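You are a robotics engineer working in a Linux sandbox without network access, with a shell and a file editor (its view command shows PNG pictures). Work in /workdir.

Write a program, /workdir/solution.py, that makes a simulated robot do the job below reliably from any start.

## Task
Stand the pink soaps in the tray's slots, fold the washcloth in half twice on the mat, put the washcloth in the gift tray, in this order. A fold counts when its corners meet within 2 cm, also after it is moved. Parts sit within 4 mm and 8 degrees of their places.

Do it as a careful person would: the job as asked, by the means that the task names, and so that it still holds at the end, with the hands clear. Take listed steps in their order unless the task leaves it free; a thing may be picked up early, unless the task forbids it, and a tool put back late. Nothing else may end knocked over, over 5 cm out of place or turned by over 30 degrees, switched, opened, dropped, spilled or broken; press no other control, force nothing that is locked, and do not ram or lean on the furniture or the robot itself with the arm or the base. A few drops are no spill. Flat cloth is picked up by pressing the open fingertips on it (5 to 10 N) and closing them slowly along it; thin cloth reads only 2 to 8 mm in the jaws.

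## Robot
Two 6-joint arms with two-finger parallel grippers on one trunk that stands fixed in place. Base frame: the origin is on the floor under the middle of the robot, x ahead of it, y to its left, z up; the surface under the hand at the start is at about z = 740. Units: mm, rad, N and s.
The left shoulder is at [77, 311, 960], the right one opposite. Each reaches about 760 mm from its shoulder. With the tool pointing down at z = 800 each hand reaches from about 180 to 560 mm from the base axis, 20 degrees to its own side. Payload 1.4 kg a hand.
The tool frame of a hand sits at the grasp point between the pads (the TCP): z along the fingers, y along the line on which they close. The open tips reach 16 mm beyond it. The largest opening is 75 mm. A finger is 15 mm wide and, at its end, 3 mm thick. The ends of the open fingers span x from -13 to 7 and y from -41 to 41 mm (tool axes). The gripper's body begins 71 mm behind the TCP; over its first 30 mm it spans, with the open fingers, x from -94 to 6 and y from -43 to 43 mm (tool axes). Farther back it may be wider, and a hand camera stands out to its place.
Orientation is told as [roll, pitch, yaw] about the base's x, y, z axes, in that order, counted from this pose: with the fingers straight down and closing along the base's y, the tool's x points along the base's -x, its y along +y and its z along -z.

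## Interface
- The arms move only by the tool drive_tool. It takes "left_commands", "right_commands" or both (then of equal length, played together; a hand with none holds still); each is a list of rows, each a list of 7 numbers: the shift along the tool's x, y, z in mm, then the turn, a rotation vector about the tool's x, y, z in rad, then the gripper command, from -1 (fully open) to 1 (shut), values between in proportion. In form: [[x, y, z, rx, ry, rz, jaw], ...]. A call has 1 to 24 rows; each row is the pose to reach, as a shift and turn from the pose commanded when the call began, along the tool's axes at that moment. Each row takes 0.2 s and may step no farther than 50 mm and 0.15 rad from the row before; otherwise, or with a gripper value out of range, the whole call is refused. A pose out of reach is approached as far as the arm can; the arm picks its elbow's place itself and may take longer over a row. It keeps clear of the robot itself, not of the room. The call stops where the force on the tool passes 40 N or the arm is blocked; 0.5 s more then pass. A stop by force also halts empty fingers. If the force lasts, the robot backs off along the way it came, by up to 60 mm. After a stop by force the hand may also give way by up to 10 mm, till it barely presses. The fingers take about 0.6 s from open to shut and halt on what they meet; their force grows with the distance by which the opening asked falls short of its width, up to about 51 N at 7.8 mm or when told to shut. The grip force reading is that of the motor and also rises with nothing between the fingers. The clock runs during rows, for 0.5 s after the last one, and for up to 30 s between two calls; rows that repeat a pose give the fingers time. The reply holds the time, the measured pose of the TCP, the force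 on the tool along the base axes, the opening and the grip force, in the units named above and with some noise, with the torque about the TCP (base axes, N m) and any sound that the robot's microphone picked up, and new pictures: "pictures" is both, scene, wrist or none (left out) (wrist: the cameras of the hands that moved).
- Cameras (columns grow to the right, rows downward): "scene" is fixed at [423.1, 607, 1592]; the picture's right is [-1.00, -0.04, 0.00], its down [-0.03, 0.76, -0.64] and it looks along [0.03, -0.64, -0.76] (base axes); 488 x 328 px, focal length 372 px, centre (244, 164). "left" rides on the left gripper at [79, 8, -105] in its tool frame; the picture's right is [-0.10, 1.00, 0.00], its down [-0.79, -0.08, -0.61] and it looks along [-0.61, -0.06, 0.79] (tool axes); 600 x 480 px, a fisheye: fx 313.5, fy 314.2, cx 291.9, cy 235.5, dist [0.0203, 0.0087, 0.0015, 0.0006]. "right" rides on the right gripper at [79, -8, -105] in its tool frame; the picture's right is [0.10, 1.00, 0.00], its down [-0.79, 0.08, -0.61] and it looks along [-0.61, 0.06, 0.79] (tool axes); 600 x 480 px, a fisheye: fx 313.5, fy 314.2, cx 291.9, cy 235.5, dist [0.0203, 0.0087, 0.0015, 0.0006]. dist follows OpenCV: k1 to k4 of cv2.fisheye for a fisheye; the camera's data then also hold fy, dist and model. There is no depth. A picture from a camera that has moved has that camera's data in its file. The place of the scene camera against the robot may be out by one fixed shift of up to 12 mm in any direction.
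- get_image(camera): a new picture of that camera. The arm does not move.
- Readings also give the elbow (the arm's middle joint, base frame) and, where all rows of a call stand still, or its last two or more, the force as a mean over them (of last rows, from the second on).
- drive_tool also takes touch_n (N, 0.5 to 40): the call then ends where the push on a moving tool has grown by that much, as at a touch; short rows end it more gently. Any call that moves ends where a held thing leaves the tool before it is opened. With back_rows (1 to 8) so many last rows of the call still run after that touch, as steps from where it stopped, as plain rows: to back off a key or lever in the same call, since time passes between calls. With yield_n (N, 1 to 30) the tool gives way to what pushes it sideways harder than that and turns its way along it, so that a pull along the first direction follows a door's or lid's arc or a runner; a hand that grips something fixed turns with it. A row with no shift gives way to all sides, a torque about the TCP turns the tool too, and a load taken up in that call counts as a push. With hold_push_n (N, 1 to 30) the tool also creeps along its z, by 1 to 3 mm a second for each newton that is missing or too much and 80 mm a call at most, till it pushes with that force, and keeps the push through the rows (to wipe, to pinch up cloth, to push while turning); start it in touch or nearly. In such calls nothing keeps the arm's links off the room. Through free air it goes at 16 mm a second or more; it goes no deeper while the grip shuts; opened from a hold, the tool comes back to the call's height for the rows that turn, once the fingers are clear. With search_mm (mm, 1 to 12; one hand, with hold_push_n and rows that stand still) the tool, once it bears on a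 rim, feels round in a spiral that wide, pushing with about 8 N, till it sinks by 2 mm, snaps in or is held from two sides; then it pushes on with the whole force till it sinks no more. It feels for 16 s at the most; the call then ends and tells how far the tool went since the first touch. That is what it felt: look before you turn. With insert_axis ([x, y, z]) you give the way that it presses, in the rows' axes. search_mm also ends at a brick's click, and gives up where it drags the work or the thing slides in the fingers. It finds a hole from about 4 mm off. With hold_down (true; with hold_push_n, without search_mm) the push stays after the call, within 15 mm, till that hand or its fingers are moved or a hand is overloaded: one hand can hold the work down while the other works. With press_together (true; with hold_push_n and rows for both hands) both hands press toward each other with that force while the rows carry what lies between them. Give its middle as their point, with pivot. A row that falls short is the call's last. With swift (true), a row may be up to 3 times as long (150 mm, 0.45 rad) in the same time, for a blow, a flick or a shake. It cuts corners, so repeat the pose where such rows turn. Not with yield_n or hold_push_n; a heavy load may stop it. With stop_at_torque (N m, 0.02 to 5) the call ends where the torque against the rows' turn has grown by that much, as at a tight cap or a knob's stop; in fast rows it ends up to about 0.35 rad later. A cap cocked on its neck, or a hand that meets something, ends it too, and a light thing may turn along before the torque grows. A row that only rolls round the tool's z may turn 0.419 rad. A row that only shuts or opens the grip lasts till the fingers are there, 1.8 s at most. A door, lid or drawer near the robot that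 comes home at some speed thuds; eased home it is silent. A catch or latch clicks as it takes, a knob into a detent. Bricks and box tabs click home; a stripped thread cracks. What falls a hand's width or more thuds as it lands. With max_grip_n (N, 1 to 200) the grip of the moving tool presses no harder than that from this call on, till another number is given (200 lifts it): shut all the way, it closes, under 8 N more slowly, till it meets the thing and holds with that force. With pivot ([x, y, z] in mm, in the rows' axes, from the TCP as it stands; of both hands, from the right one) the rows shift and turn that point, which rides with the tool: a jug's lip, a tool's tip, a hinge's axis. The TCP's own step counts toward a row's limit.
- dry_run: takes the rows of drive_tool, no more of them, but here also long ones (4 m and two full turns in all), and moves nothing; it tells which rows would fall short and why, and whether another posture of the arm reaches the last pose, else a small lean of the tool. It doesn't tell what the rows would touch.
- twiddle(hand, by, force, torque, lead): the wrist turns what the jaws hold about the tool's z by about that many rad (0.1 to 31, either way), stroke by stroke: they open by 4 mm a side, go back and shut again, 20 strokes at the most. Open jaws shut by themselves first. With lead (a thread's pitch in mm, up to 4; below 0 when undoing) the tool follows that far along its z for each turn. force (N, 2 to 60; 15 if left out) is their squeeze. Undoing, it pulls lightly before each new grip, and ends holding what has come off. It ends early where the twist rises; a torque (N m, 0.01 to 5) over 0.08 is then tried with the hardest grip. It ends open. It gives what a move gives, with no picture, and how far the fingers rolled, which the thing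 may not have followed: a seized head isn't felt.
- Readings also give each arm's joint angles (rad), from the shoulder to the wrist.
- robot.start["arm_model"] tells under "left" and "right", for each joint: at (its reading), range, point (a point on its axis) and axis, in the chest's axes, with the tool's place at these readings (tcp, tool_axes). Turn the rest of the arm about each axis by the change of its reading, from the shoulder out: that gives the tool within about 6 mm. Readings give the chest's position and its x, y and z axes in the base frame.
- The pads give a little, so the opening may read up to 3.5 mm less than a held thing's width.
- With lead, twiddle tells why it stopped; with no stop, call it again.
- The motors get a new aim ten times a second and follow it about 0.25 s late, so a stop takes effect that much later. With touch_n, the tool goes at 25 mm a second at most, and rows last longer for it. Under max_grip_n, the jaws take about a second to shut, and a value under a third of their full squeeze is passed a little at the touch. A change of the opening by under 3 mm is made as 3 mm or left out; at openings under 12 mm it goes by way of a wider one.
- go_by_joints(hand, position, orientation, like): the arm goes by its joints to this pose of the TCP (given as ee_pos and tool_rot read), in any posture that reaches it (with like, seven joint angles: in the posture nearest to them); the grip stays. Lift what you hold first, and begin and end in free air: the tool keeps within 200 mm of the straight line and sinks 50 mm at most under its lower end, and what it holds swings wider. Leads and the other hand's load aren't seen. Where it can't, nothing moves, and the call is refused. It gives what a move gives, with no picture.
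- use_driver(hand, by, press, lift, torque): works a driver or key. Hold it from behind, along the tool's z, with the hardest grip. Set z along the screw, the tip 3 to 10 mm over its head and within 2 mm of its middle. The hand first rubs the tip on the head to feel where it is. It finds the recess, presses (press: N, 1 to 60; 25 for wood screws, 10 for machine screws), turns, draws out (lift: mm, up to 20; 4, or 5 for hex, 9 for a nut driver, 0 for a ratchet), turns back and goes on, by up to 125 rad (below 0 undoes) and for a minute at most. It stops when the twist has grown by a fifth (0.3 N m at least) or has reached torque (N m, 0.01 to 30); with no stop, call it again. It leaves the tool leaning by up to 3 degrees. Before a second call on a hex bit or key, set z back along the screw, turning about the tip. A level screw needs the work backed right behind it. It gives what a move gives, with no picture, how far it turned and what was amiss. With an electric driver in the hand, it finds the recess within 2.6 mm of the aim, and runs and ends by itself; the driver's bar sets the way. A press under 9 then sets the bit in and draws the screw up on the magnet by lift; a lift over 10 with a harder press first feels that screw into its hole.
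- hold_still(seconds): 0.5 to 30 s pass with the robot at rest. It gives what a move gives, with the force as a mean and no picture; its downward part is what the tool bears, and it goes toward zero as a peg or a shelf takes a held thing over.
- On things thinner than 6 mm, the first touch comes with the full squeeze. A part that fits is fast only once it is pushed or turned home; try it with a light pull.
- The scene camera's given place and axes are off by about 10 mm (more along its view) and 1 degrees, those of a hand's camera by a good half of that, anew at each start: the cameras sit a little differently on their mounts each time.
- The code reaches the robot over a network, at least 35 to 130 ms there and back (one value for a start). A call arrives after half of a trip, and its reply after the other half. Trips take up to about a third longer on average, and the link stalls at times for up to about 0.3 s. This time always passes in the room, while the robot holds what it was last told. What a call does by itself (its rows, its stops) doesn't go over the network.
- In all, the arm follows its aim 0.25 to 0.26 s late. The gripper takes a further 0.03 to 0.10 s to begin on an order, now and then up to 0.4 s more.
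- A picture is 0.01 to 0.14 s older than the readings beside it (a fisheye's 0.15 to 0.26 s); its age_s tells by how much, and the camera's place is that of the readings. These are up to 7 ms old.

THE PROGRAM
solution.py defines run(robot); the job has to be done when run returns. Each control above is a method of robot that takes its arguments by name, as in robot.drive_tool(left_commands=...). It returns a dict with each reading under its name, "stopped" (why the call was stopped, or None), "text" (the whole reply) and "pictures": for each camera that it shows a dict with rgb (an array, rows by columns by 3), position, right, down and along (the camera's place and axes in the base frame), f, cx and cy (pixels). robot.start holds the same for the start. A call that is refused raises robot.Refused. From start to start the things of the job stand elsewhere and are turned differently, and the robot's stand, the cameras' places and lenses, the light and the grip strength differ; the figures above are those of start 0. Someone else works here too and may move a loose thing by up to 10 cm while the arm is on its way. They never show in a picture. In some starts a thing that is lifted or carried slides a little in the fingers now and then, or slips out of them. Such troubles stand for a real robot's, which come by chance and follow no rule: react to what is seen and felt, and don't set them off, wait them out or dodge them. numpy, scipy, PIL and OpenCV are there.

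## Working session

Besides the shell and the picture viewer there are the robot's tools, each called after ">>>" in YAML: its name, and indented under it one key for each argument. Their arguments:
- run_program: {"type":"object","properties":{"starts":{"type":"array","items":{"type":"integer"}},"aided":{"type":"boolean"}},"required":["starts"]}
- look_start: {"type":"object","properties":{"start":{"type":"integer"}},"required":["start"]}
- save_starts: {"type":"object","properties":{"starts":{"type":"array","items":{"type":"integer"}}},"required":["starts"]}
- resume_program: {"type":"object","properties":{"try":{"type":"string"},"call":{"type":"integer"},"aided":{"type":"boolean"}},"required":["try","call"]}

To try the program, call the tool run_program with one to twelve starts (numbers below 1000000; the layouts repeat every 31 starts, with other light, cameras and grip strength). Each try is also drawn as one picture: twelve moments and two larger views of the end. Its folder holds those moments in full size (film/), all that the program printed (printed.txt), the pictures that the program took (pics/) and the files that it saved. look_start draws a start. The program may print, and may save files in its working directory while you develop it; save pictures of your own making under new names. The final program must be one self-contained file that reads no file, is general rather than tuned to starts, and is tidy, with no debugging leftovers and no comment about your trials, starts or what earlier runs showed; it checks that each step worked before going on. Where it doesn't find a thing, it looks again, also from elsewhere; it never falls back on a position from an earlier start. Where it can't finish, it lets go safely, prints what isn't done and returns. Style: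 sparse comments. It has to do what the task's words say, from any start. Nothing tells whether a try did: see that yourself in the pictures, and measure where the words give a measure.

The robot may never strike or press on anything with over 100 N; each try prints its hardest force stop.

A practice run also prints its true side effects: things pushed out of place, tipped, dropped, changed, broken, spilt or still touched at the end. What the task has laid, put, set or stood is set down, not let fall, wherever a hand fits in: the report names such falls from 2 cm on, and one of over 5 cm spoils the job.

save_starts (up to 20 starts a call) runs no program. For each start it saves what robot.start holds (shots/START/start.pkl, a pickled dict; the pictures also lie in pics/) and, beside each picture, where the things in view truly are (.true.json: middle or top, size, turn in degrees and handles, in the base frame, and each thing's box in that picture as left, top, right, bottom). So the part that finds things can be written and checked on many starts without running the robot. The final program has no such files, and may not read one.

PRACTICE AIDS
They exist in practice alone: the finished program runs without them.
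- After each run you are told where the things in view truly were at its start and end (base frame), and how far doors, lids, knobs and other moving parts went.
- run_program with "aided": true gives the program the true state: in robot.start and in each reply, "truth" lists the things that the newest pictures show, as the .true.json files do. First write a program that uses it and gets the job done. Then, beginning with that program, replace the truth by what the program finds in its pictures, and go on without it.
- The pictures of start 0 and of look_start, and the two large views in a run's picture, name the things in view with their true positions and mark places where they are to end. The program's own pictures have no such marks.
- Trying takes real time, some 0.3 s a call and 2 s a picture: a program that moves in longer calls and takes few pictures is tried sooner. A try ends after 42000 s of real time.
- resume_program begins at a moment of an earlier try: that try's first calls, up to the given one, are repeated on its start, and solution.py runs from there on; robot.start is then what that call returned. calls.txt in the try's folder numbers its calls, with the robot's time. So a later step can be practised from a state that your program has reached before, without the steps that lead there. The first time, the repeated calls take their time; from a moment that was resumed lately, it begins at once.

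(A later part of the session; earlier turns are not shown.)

```bash
cd /workdir; cat src/a_geometry.py
```

```text
"""Stand the soaps in the tray, spread the washcloth, fold it twice and lay it in the tray.

Lengths are in mm and angles in rad; a pose is a pair (position, rotation matrix) in the base frame.
"""
import itertools

import cv2
import numpy as np
from scipy import ndimage

TABLE_Z = 740.0
MAT_Z = 742.0
MAT_HALF = 170.0
# The bench in the mat's frame: its front edge, and the walls behind it and on its right.
BENCH_FRONT, BENCH_BACK, BENCH_RIGHT = -190.0, 510.0, -470.0
TRAY_HALF = np.array([130.0, 104.0])
TRAY_HEIGHT = 30.0
TRAY_FLOOR = 5.0
SLOT_X = 94.0
SLOT_YS = (-75.0, -25.0, 25.0, 75.0)
SLOT_HALF = np.array([28.0, 13.0])
BED_X = -34.0
BED_HALF = np.array([90.0, 98.0])
SOAP_HALF = np.array([27.0, 12.0, 27.0])
FINGER_REACH = 16.0
FULL_OPENING = 75.0

UP = np.array([0.0, 0.0, 1.0])
TOOL_DOWN = np.diag([-1.0, 1.0, -1.0])


class Trouble(Exception):
    """A step could not be done."""


class Surprise(Trouble):
    """Things are not as they were thought to be."""


# ---------------------------------------------------------------- geometry

def rot(vector):
    return cv2.Rodrigues(np.asarray(vector, float))[0]


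def rotvec(R):
    return cv2.Rodrigues(np.ascontiguousarray(R, float))[0].ravel()


def rot_about(axis, angle):
    R = np.zeros(np.shape(angle) + (3, 3))
    i, j = (axis + 1) % 3, (axis + 2) % 3
    R[..., axis, axis] = 1
    R[..., i, i] = R[..., j, j] = np.cos(angle)
    R[..., i, j], R[..., j, i] = -np.sin(angle), np.sin(angle)
    return R


def rot_x(angle):
    return rot_about(0, angle)


def rot_y(angle):
    return rot_about(1, angle)


def rot_z(angle):
    return rot_about(2, angle)


def turned(R, v):
    return (R @ np.asarray(v, float)[..., None])[..., 0]


def norm(v):
    return np.linalg.norm(v, axis=-1)


def unit(v):
    v = np.asarray(v, float)
    return v / np.maximum(norm(v), 1e-9)[..., None]


def wrap(a, period=2 * np.pi):
    return (a + period / 2) % period - period / 2


def heading(v):
    return np.arctan2(v[..., 1], v[..., 0])


def at_height(p, z):
    return np.array([p[0], p[1], z], float)


def hand_turn(yaw, lean=0.0):
    """Fingers down, turned by yaw, their tips swung by lean away from the camera's side."""
    return rot_z(yaw) @ rot_y(-lean) @ TOOL_DOWN


def compose(a, b):
    return a[0] + turned(a[1], b[0]), a[1] @ b[1]


def inverse(a):
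    back = np.swapaxes(a[1], -1, -2)
    return -turned(back, a[0]), back


def shifted(pose, by):
    return pose[0] + by, pose[1]


def blend(a, b, t):
    return a[0] + t * (b[0] - a[0]), rot(t * rotvec(b[1] @ a[1].T)) @ a[1]


def to_world(pose, points):
    return np.asarray(points, float) @ pose[1].T + pose[0]


def to_local(pose, points):
    return (np.asarray(points, float) - pose[0]) @ pose[1]


def carried(poses, points):
    """The points at each of many poses."""
    return points @ np.swapaxes(poses[1], -1, -2) + poses[0][..., None, :]


class Box:
    def __init__(self, pose, half):
        self.pose, self.half = pose, np.asarray(half, float)

    def gap(self, points):
        beyond = np.abs(to_local(self.pose, points)) - self.half
        return norm(np.maximum(beyond, 0)) + np.minimum(beyond.max(-1), 0)

    def corners(self):
        return to_world(self.pose, np.array(list(itertools.product((-1, 1), repeat=3))) * self.half)


def twist(axis, through, about):
    return np.r_[np.cross(axis, about - through), axis]


def frame_twists(pose, about):
    """How a point and its axes move with shifts and turns along the axes of pose."""
    return [np.r_[a, 0, 0, 0] for a in pose[1].T] + [twist(a, pose[0], about) for a in pose[1].T]


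# ---------------------------------------------------------------- arm kinematics

SIDE = {"left": 1, "right": -1}
JOINT_LOW = np.array([-2.583, -1.535, 0.40, -1.535, 0.035, -2.059])
JOINT_HIGH = np.array([3.019, 2.059, 3.054, 1.535, 3.106, 2.059])
UPPER_ARM, FOREARM, WRIST_LINK = 264.0, np.array([245.0, 0.0, 60.0]), 74.0
WRIST_TO_TCP = np.array([44.0, 0.0, 166.3])
FLANGE = np.array([[0.0, 0.0, 1.0], [0.0, 1.0, 0.0], [-1.0, 0.0, 0.0]])


def arm_base(side):
    return np.array([60.0, 300.0 * side, 960.0])


def chain(side, q):
    """The tool's pose, a point on each joint's axis, and the axes; for one set of joint angles or many."""
    q = np.moveaxis(q, -1, 0)
    R = rot_z(-side * q[0])
    axes = [-side * R[..., 2]] + [R[..., 1]] * 3
    points = [arm_base(side) + reach * R[..., 0] for reach in (0, 20)]
    for angle, link in zip((q[1], q[2] - np.pi / 2, q[3]), (UPPER_ARM * UP, FOREARM, [WRIST_LINK, 0, 0])):
        R = R @ rot_y(angle)
        points.append(points[-1] + R @ link)
    axes.append(side * R[..., 2])
    R = R @ rot_z(side * (q[4] - np.pi / 2))
    axes.append(-side * R[..., 0])
    R = R @ rot_x(-side * q[5]) @ FLANGE
    return (points[-1] + R @ WRIST_TO_TCP, R), np.stack(points + points[-1:], -2), np.stack(axes, -2)


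def solve_joints(side, pose):
    """Elbow-up joint angles for one pose or many, regardless of their limits; NaN beyond the arm's length."""
    wrist = pose[0] - pose[1] @ WRIST_TO_TCP - arm_base(side)
    azimuth = heading(wrist)
    M = rot_z(-azimuth) @ pose[1] @ FLANGE.T
    pitch = np.arctan2(-M[..., 2, 0], M[..., 0, 0])
    r = norm(wrist[..., :2]) - 20 - WRIST_LINK * np.cos(pitch)
    z = wrist[..., 2] + WRIST_LINK * np.sin(pitch)
    fore = norm(FOREARM)
    cosine = (r * r + z * z - UPPER_ARM ** 2 - fore ** 2) / (2 * UPPER_ARM * fore)
    bend = np.arccos(np.where(np.abs(cosine) <= 1, cosine, np.nan))
    q2 = np.arctan2(r, z) - np.arctan2(fore * np.sin(bend), UPPER_ARM + fore * np.cos(bend))
    q3 = bend + np.arctan2(FOREARM[2], FOREARM[0])
    return np.stack([-side * azimuth, q2, q3, pitch - q2 - q3 + np.pi / 2,
                     np.pi / 2 + side * np.arcsin(np.clip(M[..., 1, 0], -1, 1)),
                     -side * np.arctan2(-M[..., 1, 2], M[..., 1, 1])], -1)


def joint_margin(q):
    return np.nan_to_num(np.minimum(q - JOINT_LOW, JOINT_HIGH - q).min(-1), nan=-1.0)
```

```bash
cd /workdir; cat src/b_vision.py
```

```text
# ---------------------------------------------------------------- pictures

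def sample(image, pixels):
    pixels = np.asarray(pixels, np.float32)
    shape = pixels.shape[:-1]
    out = cv2.remap(image, pixels.reshape(-1, shape[-1], 2), None, cv2.INTER_LINEAR,
                    borderMode=cv2.BORDER_CONSTANT, borderValue=0)
    return out.reshape(shape + image.shape[2:])


def disc(radius):
    return cv2.getStructuringElement(cv2.MORPH_ELLIPSE, (2 * int(radius) + 1,) * 2)


def ramp(x, low, high):
    return np.clip((x - low) / (high - low), 0, 1).astype(np.float32)


def given_pose(picture):
    axes = np.array([picture["right"], picture["down"], picture["along"]], float).T
    return np.array(picture["position"], float), rot(rotvec(axes))


class Grid:
    """A level raster over the table, indexed by x and then y."""

    def __init__(self, centre, half, step):
        self.step = step
        self.origin = np.asarray(centre[:2], float) - half
        self.shape = tuple(np.round(2 * np.broadcast_to(half, 2) / step).astype(int) + 1)
        self.xy = self.origin + step * np.moveaxis(np.indices(self.shape), 0, -1)

    def points(self, z):
        return np.dstack([self.xy, np.broadcast_to(float(z), self.shape)])

    def place(self, index):
        return self.origin + self.step * np.asarray(index, float)

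    def read(self, image, points):
        index = (np.asarray(points)[..., :2] - self.origin) / self.step
        return sample(image.astype(np.float32), np.atleast_2d(index[..., ::-1])).reshape(index.shape[:-1])

    def box(self, pose, half):
        local = to_local(pose, self.points(pose[0][2]))
        return (np.abs(local[..., :2]) <= half[:2]).all(-1)


class Heap:
    """Something shapeless that covers the marked cells of a grid up to a height."""

    def __init__(self, grid, mask, top):
        self.grid, self.mask, self.top = grid, mask, top
        self.distance = ndimage.distance_transform_edt(~mask) * grid.step if mask.any() else np.full(grid.shape, 1e3)

    def gap(self, points):
        index = np.clip(np.round((points[..., :2] - self.grid.origin) / self.grid.step).astype(int), 0, np.array(self.grid.shape) - 1)
        beside, above = self.distance[index[..., 0], index[..., 1]], points[..., 2] - self.top
        return np.where(beside > 0, np.hypot(beside, np.maximum(above, 0)), above)


class View:
    """A picture with its camera's pose. red and blue are log colour ratios against green, zero on the table."""

    def __init__(self, picture, pose, white=None, hidden=None):
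        self.pose = pose
        self.focal = np.array([picture["f"], picture.get("fy", picture["f"])], float)
        self.centre = np.array([picture["cx"], picture["cy"]], float)
        self.dist = picture.get("dist")
        rgb = picture["rgb"].astype(np.float32)
        smooth = np.log(cv2.GaussianBlur(rgb, (0, 0), 0.8) + 2)
        chroma = smooth[..., [0, 2]] - smooth[..., 1:2]
        self.rgb = cv2.GaussianBlur(rgb, (0, 0), 0.5)
        self.grey = self.rgb.mean(2)
        self.level = np.percentile(self.grey, 85)
        self.white = self.table_colour(chroma) if white is None else white
        self.red, self.blue = np.moveaxis((chroma - self.white).astype(np.float32), 2, 0)
        self.open = np.ones_like(self.grey) if hidden is None else (~hidden).astype(np.float32)
        self.open[self.grey < 0.06 * self.level] = 0
        self.lit = ramp(self.grey, 0.1 * self.level, 0.2 * self.level)

    def table_colour(self, chroma):
        pixels = self.project(Grid((500, -50), np.array([250, 450]), 8).points(TABLE_Z))
        grey, colour = sample(self.grey, pixels).ravel(), sample(chroma, pixels).reshape(-1, 2)
        plain = (grey > 5) & (colour[:, 1] > -0.35) & (colour[:, 0] - colour[:, 1] < 0.45)
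        return np.median(colour[plain & (grey >= np.percentile(grey[plain], 60))], axis=0)

    def bend(self, angle):
        k, s = self.dist, angle * angle
        return 1 + s * (k[0] + s * (k[1] + s * (k[2] + s * k[3])))

    def project(self, points):
        X = to_local(self.pose, points)
        if self.dist is None:
            return X[..., :2] / np.maximum(X[..., 2:], 1e-3) * self.focal + self.centre
        radius = norm(X[..., :2]) + 1e-9
        angle = np.arctan2(radius, X[..., 2])
        return X[..., :2] * (angle * self.bend(angle) / radius)[..., None] * self.focal + self.centre

    def rays(self, pixels):
        m = (np.asarray(pixels, float) - self.centre) / self.focal
        radius = norm(m) + 1e-9
        angle = np.arctan(radius)
        if self.dist is not None:
            for _ in range(8):
                angle = radius / self.bend(angle)
        local = np.concatenate([m * (np.sin(angle) / radius)[..., None], np.cos(angle)[..., None]], -1)
        return local @ self.pose[1].T

    def on_plane(self, pixels, z):
        rays = self.rays(pixels)
        return self.pose[0] + rays * ((z - self.pose[0][2]) / np.minimum(rays[..., 2], -1e-3))[..., None]

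    def look_up(self, image, points):
        return sample(image, self.project(points))

    def sees(self, points):
        return self.look_up(self.open, points) > 0.9

    def wood(self):
        hue = -self.blue / np.maximum(self.red, 0.02)
        return ramp(self.red, 0.1, 0.16) * ramp(hue, 0.8, 1.1) * ramp(-hue, -2.7, -2.3) * self.lit

    def yellow(self):
        return ramp(-self.blue, 0.22, 0.34) * ramp(-self.blue - 2.4 * self.red, -0.04, 0.04) * self.lit

    def green(self):
        return ramp(-self.red, 0.14, 0.22) * self.lit

    def pink(self):
        return ramp(self.red + 0.8 * self.blue, 0.05, 0.13) * ramp(self.red, 0.08, 0.14) * self.lit

    def plain(self):
        return ramp(-np.abs(self.red + 0.02), -0.13, -0.08) * ramp(-np.abs(self.blue), -0.18, -0.12) * self.lit


# ---------------------------------------------------------------- fitting outlines

def outline(corners, step, inset=2.0):
    """Points along a closed outline, and its direction at each."""
    points, directions = [], []
    for a, b in zip(corners, np.roll(corners, -1, axis=0)):
        length = norm(b - a)
        along = np.linspace(inset, length - inset, max(int(length / step), 2))
        points.append(a + along[:, None] * (b - a) / length)
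        directions.append(np.tile((b - a) / length, (len(along), 1)))
    return np.vstack(points), np.vstack(directions)


def level_outline(centre, half, step):
    """Points round a level rectangle, with the direction along it and the one out of it."""
    corners = np.array([[1, -1, 0], [1, 1, 0], [-1, 1, 0], [-1, -1, 0]]) * [half[0], half[1], 0] + centre
    points, along = outline(corners.astype(float), step, 2.5)
    return points, along, np.cross(along, UP)


def mat_model(eye):
    points, along, out = level_outline([0, 0, 0], [MAT_HALF] * 2, 6)
    points[((eye - points) * out).sum(1) > 0, 2] -= 1.5
    return [(points, along, out, is_mat_edge)]


def tray_model(eye):
    points, along, out = level_outline([0, 0, TRAY_HEIGHT], TRAY_HALF, 5)
    points[((eye - points) * out).sum(1) > 0, 2] = 0
    slots = [level_outline([SLOT_X, y, TRAY_HEIGHT], SLOT_HALF, 3) for y in SLOT_YS]
    return [(points, along, out, is_tray_edge), (*map(np.vstack, zip(*slots)), is_slot_edge)]


def soap_model(eye):
    """The edges between a face that is turned to the eye and one that is not."""
    points, along, out = [], [], []
    for axis, a, b in itertools.product(range(3), (-1, 1), (-1, 1)):
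        first, second, direction = np.roll(np.eye(3), -axis - 1, axis=0)
        middle = (a * first + b * second) * SOAP_HALF
        if (a * first @ (eye - middle) > 0) != (b * second @ (eye - middle) > 0):
            for t in np.arange(2 - SOAP_HALF[axis], SOAP_HALF[axis] - 1.9, 1.25):
                points.append(middle + t * direction)
                along.append(direction)
                out.append(a * first + b * second)
    return [(np.array(points), np.array(along), np.array(out), is_soap_edge)]


def is_mat_edge(inside, outside):
    ratio = np.log((outside.grey + 1e-3) / (inside.grey + 1e-3))
    return ((ratio > 0.2) & (ratio < 1.0) & (inside.grey > 0.22) & (np.abs(inside.red + 0.06) < 0.07)
            & (np.abs(inside.blue - 0.02) < 0.11) & (np.abs(outside.red) < 0.07) & (np.abs(outside.blue) < 0.12))


def is_wood(side):
    return (side.red > 0.12) & (side.blue < -0.9 * side.red) & (side.blue > -2.6 * side.red)


def is_tray_edge(inside, outside):
    return is_wood(inside) & (outside.red < 0.09) & (outside.blue > -0.17) & (outside.grey > 0.25)


def is_slot_edge(inside, outside):
    return is_wood(outside) & (inside.red > 0.08) & (inside.blue < -0.6 * inside.red) & (outside.grey > 1.12 * inside.grey)


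def is_soap_edge(inside, outside):
    pink_inside, pink_outside = (side.red + 0.8 * side.blue for side in (inside, outside))
    return (pink_inside > 0.07) & (pink_outside < 0.06) & (outside.soap < 0.5) & (outside.grey > 0.2) & (inside.grey > 0.15)


class Shades:
    def __init__(self, values):
        self.grey, self.red, self.blue, self.soap = np.moveaxis(values, -1, 0)


def soap_mask(view, distance):
    """The soaps with their pale stripes filled in, as seen from that far."""
    radius = np.clip(5.5 * view.focal[0] / distance, 2, 16)
    return cv2.morphologyEx(view.pink(), cv2.MORPH_CLOSE, disc(radius))


def trace_edges(view, layers, points, along, out, test, reach):
    """For each model point: the outward normal in the picture, the edge's offset along it, whether one was found."""
    pixels = view.project(points)
    tangent = unit(view.project(points + 0.5 * along) - pixels)
    normal = tangent[:, ::-1] * [1, -1]
    normal *= np.sign(((view.project(points + 0.5 * out) - pixels) * normal).sum(1))[:, None]
    line = pixels[:, None] + np.arange(-reach - 4, reach + 5)[None, :, None] * normal[:, None]
    profile = [sum(sample(layer, line + s * tangent[:, None]) for s in (-1.2, 0, 1.2)) / 3 for layer in layers]
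    colour, shades, clear = profile
    slope = norm(colour[:, 4:-2] - colour[:, 2:-4])
    before, here, after = slope[:, :-2], slope[:, 1:-1], slope[:, 2:]
    good = (here >= before) & (here > after) & (here > 0.3 * norm(colour[:, 7:-1] - colour[:, 1:-7]))
    good &= test(Shades(shades[:, 1:-7]), Shades(shades[:, 7:-1])) & (np.minimum(clear[:, 1:-7], clear[:, 7:-1]) > 0.99)
    offsets = np.arange(-reach, reach + 1)
    merit = good * here * np.exp(-(offsets / reach) ** 2)
    best = (np.arange(len(points)), merit.argmax(1))
    a, b, c = before[best], here[best], after[best]
    offset = offsets[best[1]] + np.clip(0.5 * (a - c) / np.minimum(a - 2 * b + c, -1e-9), -0.5, 0.5)
    return normal, offset, merit[best] > 0, clear[:, reach + 4] > 0.99


class Fit:
    """A model laid onto the edges in some views. The guess is trusted within sigmas along the given axes."""

    def __init__(self, views, model, guess, sigmas, reaches, axes=np.eye(3)):
        self.pose = guess
        turn = np.kron(np.eye(2), axes)
        prior = turn @ np.diag(np.asarray(sigmas, float) ** -2) @ turn.T
        layers = []
        for view in views:
            soap = soap_mask(view, norm(view.pose[0] - guess[0])) if model is soap_model else 0 * view.grey
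            layers.append((view.rgb, np.dstack([view.grey / view.level, view.red, view.blue, soap]).astype(np.float32), view.open))
        for reach in reaches:
            rows, offsets = self.measure(views, layers, model, reach)
            drift = np.r_[self.pose[0] - guess[0], rotvec(self.pose[1] @ guess[1].T)]
            step = np.zeros(6)
            for scale in (reach, reach / 2, reach / 4, reach / 6, reach / 8):
                weights = 1 / (1 + ((offsets - rows @ step) / max(scale, 0.5)) ** 2) / max(reach / 3, 1) ** 2
                self.information = rows.T @ (rows * weights[:, None])
                step = np.linalg.solve(self.information + prior, rows.T @ (weights * offsets) - prior @ drift)
            self.pose = self.pose[0] + step[:3], rot(step[3:]) @ self.pose[1]
        self.support = int((np.abs(offsets - rows @ step) < 1.0).sum())
        self.spread = np.sqrt(np.diag(np.linalg.inv(self.information + prior)))

    def measure(self, views, layers, model, reach):
        rows, offsets, self.in_sight = [], [], 0
        self.marks = []  #dev
        for view, layer in zip(views, layers):
            for points, along, out, test in model(to_local(self.pose, view.pose[0])):
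                points, along, out = to_world(self.pose, points), along @ self.pose[1].T, out @ self.pose[1].T
                normal, offset, found, in_sight = trace_edges(view, layer, points, along, out, test, reach)
                pixels = view.project(points)
                slope = np.stack([((view.project(points + 0.1 * e) - pixels) * normal).sum(1) for e in np.eye(3)], 1) / 0.1
                rows.append(np.hstack([slope, np.cross(points - self.pose[0], slope)])[found])
                offsets.append(offset[found])
                self.in_sight += int(in_sight.sum())
                self.marks.append((view, pixels, pixels + offset[:, None] * normal, found))  #dev
        return np.vstack(rows), np.concatenate(offsets)


# ---------------------------------------------------------------- finding things

WORK_AREA = ((470, -130), np.array([400, 640]))


def match_shape(grid, images, template, radius, turns):
    """The best score at each cell, and the turn that gives it. template(x, y) gives one weight map per image."""
    span = np.arange(-int(radius / grid.step), int(radius / grid.step) + 1) * grid.step
    X, Y = np.meshgrid(span, span, indexing="ij")
    best, best_turn = np.full(grid.shape, -np.inf), np.zeros(grid.shape)
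    for turn in turns:
        c, s = np.cos(turn), np.sin(turn)
        weights = template(c * X + s * Y, c * Y - s * X)
        score = sum(cv2.filter2D(image.astype(np.float32), -1, weight.astype(np.float32), borderType=cv2.BORDER_CONSTANT)
                    for image, weight in zip(images, weights))
        best_turn[score > best] = turn
        best = np.maximum(best, score)
    return best, best_turn


def share(region):
    return region / max(region.sum(), 1)


def box_distance(x, y, half):
    return np.maximum(np.abs(x) - half[0], np.abs(y) - half[1])


def peaks(grid, score, turn, z, count, apart):
    score = score.copy()
    for _ in range(count):
        index = np.unravel_index(score.argmax(), score.shape)
        yield score[index], (at_height(grid.place(index), z), rot_z(turn[index]))
        score[norm(grid.xy - grid.place(index)) < apart] = -np.inf


def find_mat(view):
    """The mat's fit in one view, its x axis leading away from the robot; None if it doesn't show."""
    grid = Grid(*WORK_AREA, 6)
    points = grid.points(MAT_Z)
    plain = view.look_up(view.plain() * view.open, points)
    shade = np.log(np.maximum(view.look_up(view.grey, points), 1) / view.level)
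    teal = plain * ramp(-view.look_up(cv2.blur(view.red, (5, 5)), points), 0.015, 0.04) * ramp(shade, -1.6, -1.3)
    bright = plain * ramp(shade, -0.65, -0.3)

    def template(x, y):
        d = box_distance(x, y, [MAT_HALF] * 2)
        inner, outer = share((d < 0) & (d > -20)), share((d > 0) & (d < 20))
        return inner - outer, outer - inner, 2 * share(d < 0)

    score, turn = match_shape(grid, [teal, bright, view.look_up(view.yellow(), points)], template, 275, np.arange(0, np.pi / 2, 0.05))
    fits = []
    for _, (centre, R) in peaks(grid, score, turn, MAT_Z, 3, 50):
        guess = centre, rot_z(heading(centre) + wrap(heading(R[:, 0]) - heading(centre), np.pi / 2))
        scale = view.focal[0] / norm(view.pose[0] - centre)
        reaches = [max(int(r * scale), 3) for r in (40, 28, 18, 10, 6, 3, 3)]
        fits.append(Fit([view], mat_model, guess, [30, 30, 25, 0.07, 0.07, 0.1], reaches))
    fit = max(fits, key=lambda f: f.support)
    return fit if fit.support >= 70 else None


def find_tray(views):
    """The tray's fit in some views; None if it doesn't show."""
    grid = Grid(*WORK_AREA, 5)
    woods, darks, seen = [], [], []
    for view in views:
        wood, top = view.wood(), grid.points(TABLE_Z + TRAY_HEIGHT)
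        covered = view.look_up(np.maximum(1 - view.lit * view.open, view.pink()), top)
        seen.append(view.look_up(np.ones_like(wood), top) * (1 - covered))
        woods.append(np.minimum(view.look_up(wood, top), view.look_up(np.maximum(wood, 1 - view.lit), grid.points(TABLE_Z + 3))))
        shade = np.log(view.look_up(view.grey, top) + 2)
        darks.append(ramp(cv2.morphologyEx(shade, cv2.MORPH_BLACKHAT, disc(4)), 0.1, 0.4) * view.look_up(np.maximum(wood, 1 - view.lit), top))
    total = np.maximum(sum(seen), 1)
    wood = sum(s * (2 * w - 1) for s, w in zip(seen, woods)) / total
    dark = sum(s * d for s, d in zip(seen, darks)) / total

    def template(x, y):
        d = box_distance(x, y, TRAY_HALF)
        slots = np.any([box_distance(x - SLOT_X, y - slot, SLOT_HALF) < 0 for slot in SLOT_YS], axis=0)
        return share(d < 0) - 0.7 * share((d > 0) & (d < 25)), share(slots) - share((d < 0) & (x > 55) & ~slots)

    score, turn = match_shape(grid, [wood, dark], template, 200, np.arange(0, 2 * np.pi, 0.07))
    guesses = [compose(pose, (np.zeros(3), rot_z(flip))) for _, pose in peaks(grid, score, turn, TABLE_Z, 2, 80) for flip in (0, np.pi)]
    fit = max((Fit(views, tray_model, guess, [15, 15, 3, 0.015, 0.015, 0.1], (8, 5, 4, 3, 3)) for guess in guesses), key=lambda f: f.support)
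    return fit if fit.support >= max(100, 0.3 * fit.in_sight) else None


def hull(views, masks, points, least=1.5):
    """For each point, the share of the views that see it in which it lies on the mask."""
    seen = sum(view.look_up(view.open, points) for view in views)
    return sum(view.look_up(mask * view.open, points) for view, mask in zip(views, masks)) / np.maximum(seen, least)


def find_heap(views, masks, top):
    grid = Grid(*WORK_AREA, 5)
    mask = (hull(views, masks, grid.points(TABLE_Z + 12), 1) > 0.7).astype(np.uint8)
    return Heap(grid, cv2.morphologyEx(mask, cv2.MORPH_OPEN, disc(2)) > 0, top)


def soap_cover(views, soap):
    """The share of a soap's body that shows as soap in the views."""
    points = to_world(soap, np.array(list(itertools.product((-0.8, -0.3, 0.3, 0.8), repeat=3))) * SOAP_HALF)[None]
    return hull(views, [soap_mask(view, norm(view.pose[0] - soap[0])) for view in views], points, 0.5).mean()


def fit_resting_soap(views, guess, slack, reaches):
    """The fit of a soap that stands or lies level; None unless the views bear it out."""
    fit = Fit(views, soap_model, guess, [slack, slack, 1.5, 0.008, 0.008, slack / 40], reaches)
    snap_fit('soap', fit, 70)  #dev
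    fit.cover = soap_cover(views, fit.pose)
    return fit if fit.support >= max(25, 0.2 * fit.in_sight) and fit.cover > 0.8 else None


def find_soaps(views):
    """The poses of the soaps that stand or lie on the bench."""
    grid = Grid(*WORK_AREA, 3)
    masks = [soap_mask(view, 1.15 * (view.pose[0][2] - TABLE_Z)) for view in views]
    low, middle, high = (hull(views, masks, grid.points(z)) ** 2 for z in (748, 760, 786))
    guesses = []
    for tilt, half, images in ((0, SOAP_HALF[:2], (low + middle + high) / 3), (np.pi / 2, SOAP_HALF[::2], (low + middle - high) / 2)):
        def template(x, y):
            d = box_distance(x, y, half)
            return [share(d < 0) - 0.7 * share((d > 0) & (d < 9))]

        score, turn = match_shape(grid, [images], template, 50, np.arange(0, np.pi, 0.1))
        for value, (centre, R) in peaks(grid, score, turn, TABLE_Z + (12.5 if tilt else 27.5), 8, 26):
            if value > 0.25:
                guesses.append((centre, R @ rot_x(tilt)))
    fits = filter(None, (fit_resting_soap(views, guess, 6, (8, 6, 4, 3, 3)) for guess in guesses))
    soaps = []
    for fit in sorted(fits, key=lambda f: -f.support):
        inside = Box(fit.pose, 0.6 * SOAP_HALF).corners()
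        if all(Box(soap, SOAP_HALF).gap(np.vstack([inside, fit.pose[0]])).min() > 0 for soap in soaps):
            soaps.append(fit.pose)
            note('  soap', fit.pose[0], np.degrees(heading(fit.pose[1][:, 0])), abs(fit.pose[1][2, 1]) < 0.7, fit.support, fit.in_sight, fit.cover)  #dev
    return soaps


def fingertips(greys):
    """The pixels of the two open fingertips and the mask of the gripper, from pictures at various poses."""
    grey = np.percentile(greys, 80, axis=0).astype(np.float32)
    local = cv2.GaussianBlur(cv2.dilate(grey, disc(45)), (0, 0), 10)
    dark = cv2.morphologyEx((grey < 0.5 * np.minimum(local, np.percentile(grey, 70))).astype(np.uint8), cv2.MORPH_OPEN, disc(1))
    labels, _ = ndimage.label(dark)
    height, width = grey.shape
    gripper = labels == np.bincount(labels[-60:, width // 3:2 * width // 3].ravel())[1:].argmax() + 1
    tips = []
    for first, last in ((width // 5, width // 2), (width // 2, 4 * width // 5)):
        top = np.nonzero(gripper[:, first:last].any(1))[0][0]
        rows, columns = np.nonzero(gripper[top:top + 4, first:last])
        tips.append([first + columns.mean(), top + rows.mean()])
    return np.array(tips), gripper
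```

```bash
cd /workdir; cat src/c_robot.py
```

```text
# ---------------------------------------------------------------- the arms

JOINT_LAG = np.array([3.7, 12.0, 5.5, 4.0, 4.5, 5.5]) * 1e-3
JOINT_STIFFNESS = np.array([80, 80, 80, 15, 10, 10]) * 1e3
OPEN_TIPS = np.array([[5.7, -39.0, 13.5], [5.7, 39.0, 13.5]])
FINGERTIP = np.array([0.0, 0.0, FINGER_REACH])
# An arm's errors: shift and turn of its base, joint offsets, shift and turn of its camera, play of its first joint.
ERROR_SIGMAS = np.r_[12, 6, 4, [0.012] * 3, 0.01, 0.02, 0.02, 0.05, 0.015, 0.04, [6] * 3, [0.009] * 3, 0.003]
# A finger's section at its tip and at its root: z, its ends in x, its thickness.
FINGER_SECTIONS = np.array([[FINGER_REACH, -8, 7, 3], [-68, -70, 7, 16]])
HAND_BALLS = np.array([[x, y, -82, 16] for x in (-82, -44, -6) for y in (-38, 0, 38)]
                      + [[-44, 0, -118, 36], [-44, 0, -160, 36]]
                      + [[x, 0, -122, 10] for x in (15, 35, 55)] + [[88, 0, -118, 22]], float)
MOUNTING_PLATE = Box((np.array([45.0, 0.0, 863.0]), np.eye(3)), [115, 385, 32])
LINE_OF_SIGHT = unit([-0.33, 0.0, 0.94])


def pose_of(vector):
    return vector[:3], rot(vector[3:6])


def finger_points(opening, count=8):
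    """Points along the edges of the two fingers."""
    z, back, front, thick = np.linspace(*FINGER_SECTIONS, count).T
    return np.array([np.c_[np.concatenate([back, front] * 2), sign * (opening / 2 + np.r_[0 * z, 0 * z, thick, thick]), np.tile(z, 4)]
                     for sign in (-1, 1)])


def jaw_command(width):
    return float(np.clip(1 - 2 * width / FULL_OPENING, -1, 1))


class Arm:
    """One arm. Joint angles are as the motors read them, poses are where the hand truly is.

    The joints are soft, so the command (aim) leads the wanted angles (goal) by what friction holds
    back (way), by a learnt correction (trim) and by what it takes to press on something (push).
    """

    def __init__(self, name, start):
        self.name, self.side = name, SIDE[name]
        self.errors = np.zeros(len(ERROR_SIGMAS))
        self.way = np.zeros(6)
        self.white = self.hidden = self.tips = None
        self.load = np.zeros((0, 3))
        self.mounts = []
        self.read(start)
        self.restart()
        self.jaw = self.width

    def read(self, reply):
        q = np.delete(reply[self.name + "_joint angles"], 2)
        roll, pitch, yaw = reply[self.name + "_tool_rot"]
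        (p, R), points, axes = chain(self.side, q)
        miss = np.r_[reply[self.name + "_ee_pos"] - p, rotvec(rot_z(yaw) @ rot_y(pitch) @ rot_x(roll) @ TOOL_DOWN @ R.T)]
        weight = np.repeat([1 / 0.1, 1 / 0.0015], 3)
        J = np.vstack([np.cross(axes, p - points).T, axes.T]) * weight[:, None]
        self.q = q + np.linalg.solve(J.T @ J + np.eye(6) / 0.0008 ** 2, J.T @ (miss * weight))
        self.width = reply[self.name + "_width"]
        self.force = np.array(reply.get(self.name + "_mean force", reply[self.name + "_force"]), float)

    def restart(self):
        """After a stop the robot's command is where the hand has got to."""
        self.goal, self.aim = self.q, chain(self.side, self.q)[0]
        self.trim, self.push, self.checks = np.zeros(6), np.zeros(3), 0

    def check_aim(self):
        """In free air the readings tell where the command must be."""
        told = chain(self.side, self.q + JOINT_LAG * self.way)[0]
        self.checks = self.checks + 1 if norm(told[0] - self.aim[0]) < 20 else 0
        self.aim = blend(self.aim, told, max(1 / (self.checks + 1), 0.15))

    def base_error(self):
        shift, turn = pose_of(self.errors)
        return arm_base(self.side) + shift - turn @ arm_base(self.side), turn

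    def offsets(self, way):
        return self.errors[6:12] + np.r_[self.errors[18] * way, np.zeros(5)]

    def pose_at(self, q, way=0.0):
        return compose(self.base_error(), chain(self.side, q + self.offsets(way))[0])

    @property
    def pose(self):
        return self.pose_at(self.q, self.way[0])

    @property
    def target(self):
        return self.pose_at(self.goal, self.way[0])

    @property
    def tip(self):
        return to_world(self.pose, FINGERTIP)

    def joints(self, pose, way=0.0):
        return solve_joints(self.side, compose(inverse(self.base_error()), pose)) - self.offsets(way)

    def margin(self, pose):
        return joint_margin(self.joints(pose))

    def body(self, q, opening=None, load=None):
        """Balls that cover the arm, the hand, its camera and its load: centres and radii."""
        tool, joints, axes = chain(self.side, q + self.offsets(0))
        ends = np.moveaxis(joints, -2, 0)
        links = [a + t * (b - a) for a, b, n in zip(ends[1:], ends[2:], (3, 6, 2)) for t in np.linspace(0, 1, n + 1)[1:]]
        links.append(ends[4] + 52 * self.side * axes[..., 4, :])
        fingers = finger_points(self.width if opening is None else opening).reshape(-1, 3)
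        hand = np.vstack([HAND_BALLS[:, :3], fingers, self.load if load is None else load])
        centres = np.concatenate([np.stack(links, -2), carried(tool, hand)], -2)
        radii = np.r_[[45] * 3, [38] * 9, HAND_BALLS[:, 3], np.zeros(len(hand) - len(HAND_BALLS))]
        return to_world(self.base_error(), centres), radii

    def mount(self):
        shifts, turns = zip(*self.mounts)
        return np.mean(shifts, axis=0), rot(np.mean([rotvec(R @ turns[0].T) for R in turns], axis=0)) @ turns[0]

    def eye(self):
        """The camera's pose in the tool's frame."""
        return compose(self.mount(), pose_of(self.errors[12:18]))

    def camera_pose(self, given, q, way):
        on_tool = compose(inverse(chain(self.side, q)[0]), given)
        return compose(self.pose_at(q, way), compose(on_tool, pose_of(self.errors[12:18])))

    def error_twists(self, camera, q, way, about):
        """How a point that rides with the camera moves with each of the arm's errors."""
        _, points, axes = chain(self.side, q + self.offsets(way))
        joints = [twist(a, p, about) for a, p in zip(axes, points)]
        base = frame_twists((arm_base(self.side), np.eye(3)), about)
        return np.array(base + joints + frame_twists(camera, about) + [way * joints[0]]).T

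    def row(self, origin, q, jaw, push):
        """The drive_tool row that leads from origin to these joint angles."""
        self.way = np.clip(self.way + (q - self.goal) / 0.0015, -1, 1)
        self.goal, self.jaw, self.push = q, jaw, push
        tool, points, axes = chain(self.side, q)
        torque = np.cross(axes, to_world(tool, FINGERTIP) - points) @ push
        self.aim = chain(self.side, q + JOINT_LAG * self.way + self.trim + torque / JOINT_STIFFNESS)[0]
        p, R = compose(inverse(origin), self.aim)
        return [*p, *rotvec(R), jaw_command(jaw)]


def pace(paths, step):
    """Resample joint paths of equal length into rows of at most step mm that ease in and out."""
    effort = 1e-6
    for arm, path in paths.items():
        p, R = chain(arm.side, path)[0]
        turn = np.maximum(np.linalg.norm(np.diff(R, axis=0), axis=(1, 2)) / np.sqrt(2), np.abs(np.diff(path, axis=0)).max(1))
        effort = np.maximum(effort, np.maximum(norm(np.diff(p, axis=0)) / step, turn / min(0.11, 0.006 * step)))
    done = np.r_[0, np.cumsum(effort)]
    speeds = np.ones(int(np.ceil(done[-1] + (1.0 if done[-1] > 0.5 else 0))))
    speeds[[0, -1]] = 0.5
    marks = np.cumsum(speeds) / speeds.sum() * done[-1]
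    return {arm: np.array([np.interp(marks, done, joint) for joint in path.T]).T for arm, path in paths.items()}


class Rig:
    """The robot's two arms and three cameras, and what they have to keep clear of."""

    def __init__(self, robot):
        self.robot = robot
        self.left, self.right = self.arms = [Arm(name, robot.start) for name in SIDE]
        self.mat = None
        self.scene_pose = given_pose(self.picture("scene"))
        self.scene_white = None
        for arm in self.arms:
            arm.mounts.append(compose(inverse(chain(arm.side, arm.q)[0]), given_pose(self.picture(arm.name))))

    def other(self, arm):
        return self.left if arm is self.right else self.right

    def room(self, body, things=(), floor=MAT_Z):
        """How far a body keeps from the walls, the robot's plate, a level floor and some things."""
        centres, radii = body
        gaps = [centres[..., 2] - floor] + [thing.gap(centres) for thing in (MOUNTING_PLATE, *things)]
        if self.mat is not None:
            local = to_local(self.mat, centres)
            gaps += [local[..., 1] - BENCH_RIGHT, BENCH_BACK - local[..., 0]]
        return (np.min(gaps, axis=0) - radii).min(-1)

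    def gap(self, joints):
        """The room between the two arms at these joint angles; an arm that isn't named stays where it is."""
        (a, first), (b, second) = (arm.body(joints.get(arm, arm.q)) for arm in self.arms)
        some = (first > 0) | (np.arange(len(first)) % 8 == 3), (second > 0) | (np.arange(len(second)) % 8 == 3)
        apart = norm(a[..., some[0], None, :] - b[..., None, some[1], :])
        return (apart - np.maximum(first[some[0], None], 8) - np.maximum(second[some[1]], 8)).min((-1, -2))

    def call(self, control, **arguments):
        reply = getattr(self.robot, control)(**arguments)
        _T['n'] += 1; _T['t'] = reply.get('time_s', _T['t']); _T['truth'] = reply.get('truth') or _T.get('truth')  #dev
        if reply['stopped'] or 'reach' in reply['text'] or 'sound' in reply['text'] or 'heard' in reply['text']: note('  !', [l for l in reply['text'].split('\n') if not l.startswith(('left_', 'right_', 'chest', 'time', 'left joints', 'right joints'))])  #dev
        if "left_ee_pos" in reply:
            for arm in self.arms:
                arm.read(reply)
        return reply

    def play(self, paths, jaws=None, pushes=None, **options):
        """Play rows of joint angles. Openings and pushes are given for each row, or reached evenly. False if stopped."""
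        count = len(next(iter(paths.values())))
        rows = {}
        for arm, path in paths.items():
            jaw, push = (jaws or {}).get(arm, arm.jaw), np.asarray((pushes or {}).get(arm, arm.push), float)
            rows[arm] = list(zip(path, jaw if np.ndim(jaw) else np.linspace(arm.jaw, jaw, count + 1)[1:],
                                 push if push.ndim > 1 else np.linspace(arm.push, push, count + 1)[1:]))
        for part in np.array_split(np.arange(count), np.ceil(count / 24)):
            origins = {arm: arm.aim for arm in paths}
            commands = {arm.name + "_commands": [arm.row(origins[arm], *rows[arm][i]) for i in part] for arm in paths}
            if self.call("drive_tool", **commands, **options)["stopped"]:
                for arm in paths:
                    arm.restart()
                return False
        return True

    def stay(self, arms, rows, jaws=None, pushes=None, **options):
        return self.play({arm: [arm.goal] * rows for arm in arms}, jaws, pushes, **options)

    def path_through(self, arm, poses):
        """Joint angles along straight lines from the hand's target through some poses."""
        stops = [arm.target] + list(poses)
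        dense = [blend(a, b, t) for a, b in zip(stops, stops[1:]) for t in np.linspace(0, 1, 9)[1:]]
        path, way = [arm.goal], arm.way[0]
        for pose in dense:
            way = np.clip(way + (arm.joints(pose, way)[0] - path[-1][0]) / 0.006, -1, 1)
            path.append(arm.joints(pose, way))
        if not joint_margin(np.array(path)).min() > -0.08:
            raise Trouble("a place is out of the %s arm's reach" % arm.name)

    def follow(self, routes, step=25.0, jaws=None, pushes=None, **options):
        """Move the hands in straight lines through lists of poses of equal length."""
        return self.play(pace({arm: self.path_through(arm, poses) for arm, poses in routes.items()}, step), jaws, pushes, **options)

    def settle(self, goals, tolerance=1.5, tries=3):
        """Come down onto poses, again and again from the same side, till the readings agree with them sideways."""
        for attempt in range(tries):
            paths = {}
            for arm, pose in goals.items():
                if attempt == 0 or self.miss(arm, pose) > tolerance:
                    q = arm.joints(pose, 1.0)
                    lift = arm.joints(shifted(pose, 14 * UP), 1.0) - q
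                    back = np.where(np.nan_to_num(lift) > 0, 1, -1) * np.maximum(np.abs(np.nan_to_num(lift)), 0.014) * [0, 1, 1, 1, 1, 1] - [0.008, 0, 0, 0, 0, 0]
                    if attempt:
                        arm.trim = np.clip(arm.trim + (q - arm.q) * (1.0 if attempt == 1 else 0.6), -0.04, 0.04)
                    start = pace({arm: np.array([arm.goal, q + back])}, 25.0)[arm]
                    paths[arm] = list(start) + [q + back * t for t in (1.0, 0.6, 0.25, 0.0)]
            if not paths:
                break
            count = max(map(len, paths.values()))
            self.play({arm: path[:1] * (count - len(path)) + path for arm, path in paths.items()})
            note('   settle', *[(np.r_[arm.pose[0] - pose[0], np.degrees(rotvec(arm.pose[1] @ pose[1].T))]) for arm, pose in goals.items()])  #dev

    def miss(self, arm, pose):
        return max(norm((arm.pose[0] - pose[0])[:2]), 60 * norm(rotvec(arm.pose[1] @ pose[1].T)))

    def swing(self, goals, jaws=None, floor=800.0):
        """Travel by the joints, bending the way till it clears the walls, the other arm and all that is lower than floor."""
        t = np.linspace(0, 1, 25)[:, None]
        paths = {arm: arm.goal + t * (q - arm.goal) for arm, q in goals.items()}
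        bends = np.random.default_rng(0).normal(size=(400, 6)) * np.linspace(0, 0.55, 400)[:, None]
        for arm, straight in paths.items():
            best = -np.inf
            for bend in bends:
                path = straight + np.sin(np.pi * t) * bend
                if joint_margin(path).min() >= min(0.0, joint_margin(straight).min()):
                    rooms = np.array([self.room(arm.body(path), floor=floor), self.gap({**paths, arm: path})])
                    wanted = np.minimum(np.minimum(rooms[:, :1] + 120 * t.T, rooms[:, -1:] + 120 * (1 - t.T)), 35)
                    if (rooms - wanted).min() > best:
                        best, chosen = (rooms - wanted).min(), path
                    if best > -3:
                        break
            if best < -3: note('  swing shortfall', arm.name, best)  #dev
            if best < -25:
                raise Trouble("the %s arm has no free way" % arm.name)
            paths[arm] = chosen
            arm.trim = np.zeros(6)
        if not self.play(pace(paths, 36.0), jaws, {arm: np.zeros(3) for arm in goals}):
            return False
        for arm in goals:
            arm.check_aim()
        return True

    def rest_joints(self, arm):
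        yaw = 0.45 if arm is self.left else -0.1
        return solve_joints(arm.side, (arm_base(arm.side) + rot_z(yaw) @ [215, 0, 50], hand_turn(yaw, 0.15)))

    def park(self, *arms):
        goals = {arm: self.rest_joints(arm) for arm in arms if np.abs(arm.q - self.rest_joints(arm)).max() > 0.1}
        if goals:
            self.swing(goals)

    def picture(self, camera):
        return self.call("get_image", camera=camera)["pictures"][camera]

    def view(self, arm):
        picture = self.picture(arm.name)
        pose = arm.camera_pose(given_pose(picture), arm.q, arm.way[0])
        view = View(picture, pose, arm.white, self.hidden_by_fingers(arm, picture))
        view.source = (picture, pose, arm.white, self.hidden_by_fingers(arm, picture))  #dev
        return view

    def look(self, arm, target, distance, count):
        """Views of a point from above, at about that distance and from places as far apart as is easy."""
        yaw, lean, roll, reach = np.array(list(itertools.product(
            np.arange(-3, 3.1, 0.25), np.arange(-0.3, 1.25, 0.15), (-0.35, 0, 0.35), (0.85, 1.0, 1.25)))).T
        R = hand_turn(yaw, lean) @ rot_x(roll)
        sight = R @ LINE_OF_SIGHT
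        eye = target - sight * distance * reach[:, None]
        q = arm.joints((eye - R @ arm.eye()[0], R))
        fine = joint_margin(q) > 0.1
        fine[fine] = (self.room(arm.body(q[fine], FULL_OPENING), floor=800) > 30) & (self.gap({arm: q[fine]}) > 40)
        q, eye, merit = q[fine], eye[fine], (-2.5 * sight[:, 2] - np.abs(np.log(reach)) - 0.1 * np.abs(roll))[fine]
        views = []
        for _ in range(count if fine.any() else 0):
            apart = np.min([norm(eye - view.pose[0]) / distance for view in views] + [np.full(len(q), 0.6)], axis=0)
            self.swing({arm: q[np.argmax(merit + 2 * apart - 0.12 * norm(q - arm.q))]}, {} if len(arm.load) else {arm: FULL_OPENING})
            views.append(self.view(arm))
        return views

    def hidden_by_fingers(self, arm, picture):
        if arm.hidden is None:
            return None
        hidden = arm.hidden.astype(np.uint8)
        lens = View(picture, arm.eye(), arm.white)
        hidden[:int(lens.project([0, 0, -68])[1]) - 25] = 0
        for points in finger_points(max(arm.width, 0)):
            cv2.fillConvexPoly(hidden, cv2.convexHull(np.int32(lens.project(points))), 1)
        return cv2.dilate(hidden, disc(3)) > 0

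    def scene_view(self):
        picture = self.picture("scene")
        view = View(picture, self.scene_pose, self.scene_white, self.hidden_by_arms(View(picture, self.scene_pose, 0)))
        view.source = (picture, self.scene_pose, self.scene_white, view.open < 0.5)  #dev
        return view

    def hidden_by_arms(self, view):
        hidden = np.zeros(view.grey.shape, np.uint8)
        for arm in self.arms:
            for centre, radius in zip(*arm.body(arm.q)):
                depth = to_local(view.pose, centre)[2]
                if depth > 100:
                    cv2.circle(hidden, tuple(map(int, view.project(centre))), int((radius + 14) * view.focal[0] / depth), 1, -1)
        return hidden > 0


# ---------------------------------------------------------------- calibration

class Survey:
    """Finds the arms' and cameras' errors, and the mat, from how the mat looks at various poses of the hands."""

    def __init__(self, rig):
        self.rig = rig
        self.sights = []
        self.mat = self.first_mat = None

    def run(self):
        rig = self.rig
        rig.stay(rig.arms, 2, {arm: FULL_OPENING for arm in rig.arms})
        rig.park(*rig.arms)
        rig.mat = self.mat = self.first_mat = self.locate_mat()
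        for arm in rig.arms:
            self.tour(arm)
            rig.park(arm)
        self.align_scene()
        rig.mat = self.mat

    def locate_mat(self):
        rig = self.rig
        fit = find_mat(rig.scene_view())
        for arm, yaw in itertools.product(rig.arms, (0.6, 0.0)):
            if fit is None:
                turn = -arm.side * yaw
                rig.swing({arm: solve_joints(arm.side, (arm_base(arm.side) + rot_z(turn) @ [300, 0, 70], hand_turn(turn, 0.15)))})
                fit = find_mat(rig.view(arm))
                rig.park(arm)
        if fit is None:
            raise Trouble("the mat was not found")
        return at_height(fit.pose[0], MAT_Z), rot_z(heading(fit.pose[1][:, 0]))

    def outlooks(self, arm, count):
        """Joint angles, as unlike as possible, at which the camera has the mat in sight; in the order of a short tour."""
        random = np.random.default_rng(0)
        options = []
        for _ in range(2500):
            yaw, lean, roll, height = random.uniform([-2, -0.35, -0.45, 885], [2, 0.75, 0.45, 1010])
            R = hand_turn(yaw - 0.6 * arm.side, lean) @ rot_x(roll)
            aim = R @ LINE_OF_SIGHT
            eye = self.mat[0] + [*random.uniform(-50, 50, 2), 0] - aim * (height + (R @ arm.eye()[0])[2] - MAT_Z) / -aim[2]
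            pose = eye - R @ arm.eye()[0], R
            q = arm.joints(pose)
            if joint_margin(q) > 0.12 and aim[2] < -0.6 and eye[2] > 900 and pose[0][0] > 240 and abs(q[5]) < 1.5 and q[0] > -0.3:
                if self.rig.room(arm.body(q), floor=800) > 45 and self.rig.gap({arm: q}) > 50:
                    options.append(q)
        if len(options) < count:
            raise Trouble("the %s hand can't get a view of the mat" % arm.name)
        options = np.array(options)
        chosen = [options[norm(options - np.median(options, axis=0)).argmin()]]
        while len(chosen) < count:
            chosen.append(options[norm((options[:, None] - chosen) * [1.5, 1, 1, 1, 1.5, 0.6]).min(1).argmax()])
        order, left = [chosen[0]], chosen[1:]
        while left:
            order.append(left.pop(int(np.argmin([np.abs(q - order[-1]).max() for q in left]))))
        return order

    def tour(self, arm):
        rig, shots = self.rig, []
        for q in self.outlooks(arm, 9):
            rig.swing({arm: q}, floor=830)
            picture = rig.picture(arm.name)
            shots.append((picture, arm.q, arm.way[0]))
            arm.mounts.append(compose(inverse(chain(arm.side, arm.q)[0]), given_pose(picture)))
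        keep('tour_' + arm.name, shots)  #dev
        self.digest(arm, shots)

    def digest(self, arm, shots):
        views = [View(picture, given_pose(picture)) for picture, _, _ in shots]
        arm.white = np.median([view.white for view in views], axis=0)
        arm.tips, gripper = fingertips([view.grey / view.level for view in views])
        arm.hidden = cv2.dilate(gripper.astype(np.uint8), disc(2)) > 0
        arm.lens = views[0]
        for reaches in (None, (12, 8, 5, 3, 3)):
            self.sights = [sight for sight in self.sights if sight[0] is not arm]
            for picture, q, way in shots:
                view = View(picture, arm.camera_pose(given_pose(picture), q, way), arm.white, arm.hidden)
                fit = find_mat(view) if reaches is None else Fit([view], mat_model, self.mat, [8, 8, 8, 0.03, 0.03, 0.03], reaches)
                if fit is not None and fit.support >= 70 and norm(fit.pose[0] - self.mat[0]) < 90:
                    self.sights.append((arm, given_pose(picture), q, way, compose(inverse(view.pose), fit.pose), fit.information))
                if reaches is None and sum(sight[0] is arm for sight in self.sights) >= 4:
                    break
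            if sum(sight[0] is arm for sight in self.sights) < 4:
                raise Trouble("the %s hand's camera doesn't show the mat" % arm.name)
            self.solve()
        note(arm.name, 'errors', arm.errors[:3], np.degrees(arm.errors[3:12]), arm.errors[12:15], np.degrees(arm.errors[15:]), 'misfits', np.array(self.misfits), 'mat', self.mat[0], np.degrees(heading(self.mat[1][:, 0])))  #dev

    def solve(self):
        arms, size = self.rig.arms, len(ERROR_SIGMAS)
        prior = np.r_[ERROR_SIGMAS, ERROR_SIGMAS, 30, 30, 0.05] ** -2
        for iteration in range(10):
            drift = np.r_[arms[0].errors, arms[1].errors, (self.mat[0] - self.first_mat[0])[:2], rotvec(self.mat[1] @ self.first_mat[1].T)[2]]
            H, b = np.diag(prior), prior * drift
            self.misfits = []  #dev
            for arm, given, q, way, relative, information in self.sights:
                camera = arm.camera_pose(given, q, way)
                centre, R = compose(camera, relative)
                miss = np.r_[centre - self.mat[0], rotvec(R @ self.mat[1].T)]
                miss[5] = wrap(miss[5], np.pi / 2)
                shake = np.array(frame_twists(camera, centre)).T * np.repeat([0.35, 0.0008], 3)
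                W = np.linalg.inv(shake @ shake.T + 0.4 ** 2 * np.linalg.inv(information + np.diag(np.repeat([1e-4, 1.0], 3))))
                self.misfits.append(np.sqrt(miss @ W @ miss))  #dev
                W = W / (1 + miss @ W @ miss / (16 + 1e4 * 0.2 ** iteration))
                J = np.zeros((6, len(prior)))
                J[:, arms.index(arm) * size + np.arange(size)] = arm.error_twists(camera, q, way, centre)
                J[[0, 1, 5], [-3, -2, -1]] = -1
                H, b = H + J.T @ W @ J, b + J.T @ W @ miss
            for index, arm in enumerate(arms):
                if arm.tips is not None:
                    miss = self.tip_miss(arm, np.zeros(6))
                    J = np.zeros((4, len(prior)))
                    J[:, index * size + np.arange(12, 18)] = np.array([self.tip_miss(arm, 1e-4 * e) - miss for e in np.eye(6)]).T / 1e-4
                    weight = 0.3 / (1 + miss @ miss / (25 + 1e4 * 0.2 ** iteration))
                    H, b = H + weight * J.T @ J, b + weight * J.T @ miss
            step = -np.linalg.solve(H, b)
            for index, arm in enumerate(arms):
                arm.errors = arm.errors + step[index * size:(index + 1) * size]
            self.mat = self.mat[0] + [*step[-3:-1], 0], rot_z(step[-1]) @ self.mat[1]

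    def tip_miss(self, arm, change):
        arm.lens.pose = compose(arm.mount(), pose_of(arm.errors[12:18] + change))
        return (arm.lens.project(OPEN_TIPS) - arm.tips).ravel()

    def align_scene(self):
        view = self.rig.scene_view()
        fit = find_mat(view)
        self.rig.scene_white = view.white
        if fit is not None and norm(fit.pose[0] - self.mat[0]) < 90:
            self.rig.scene_pose = compose(self.mat, compose(inverse(fit.pose), view.pose))
```

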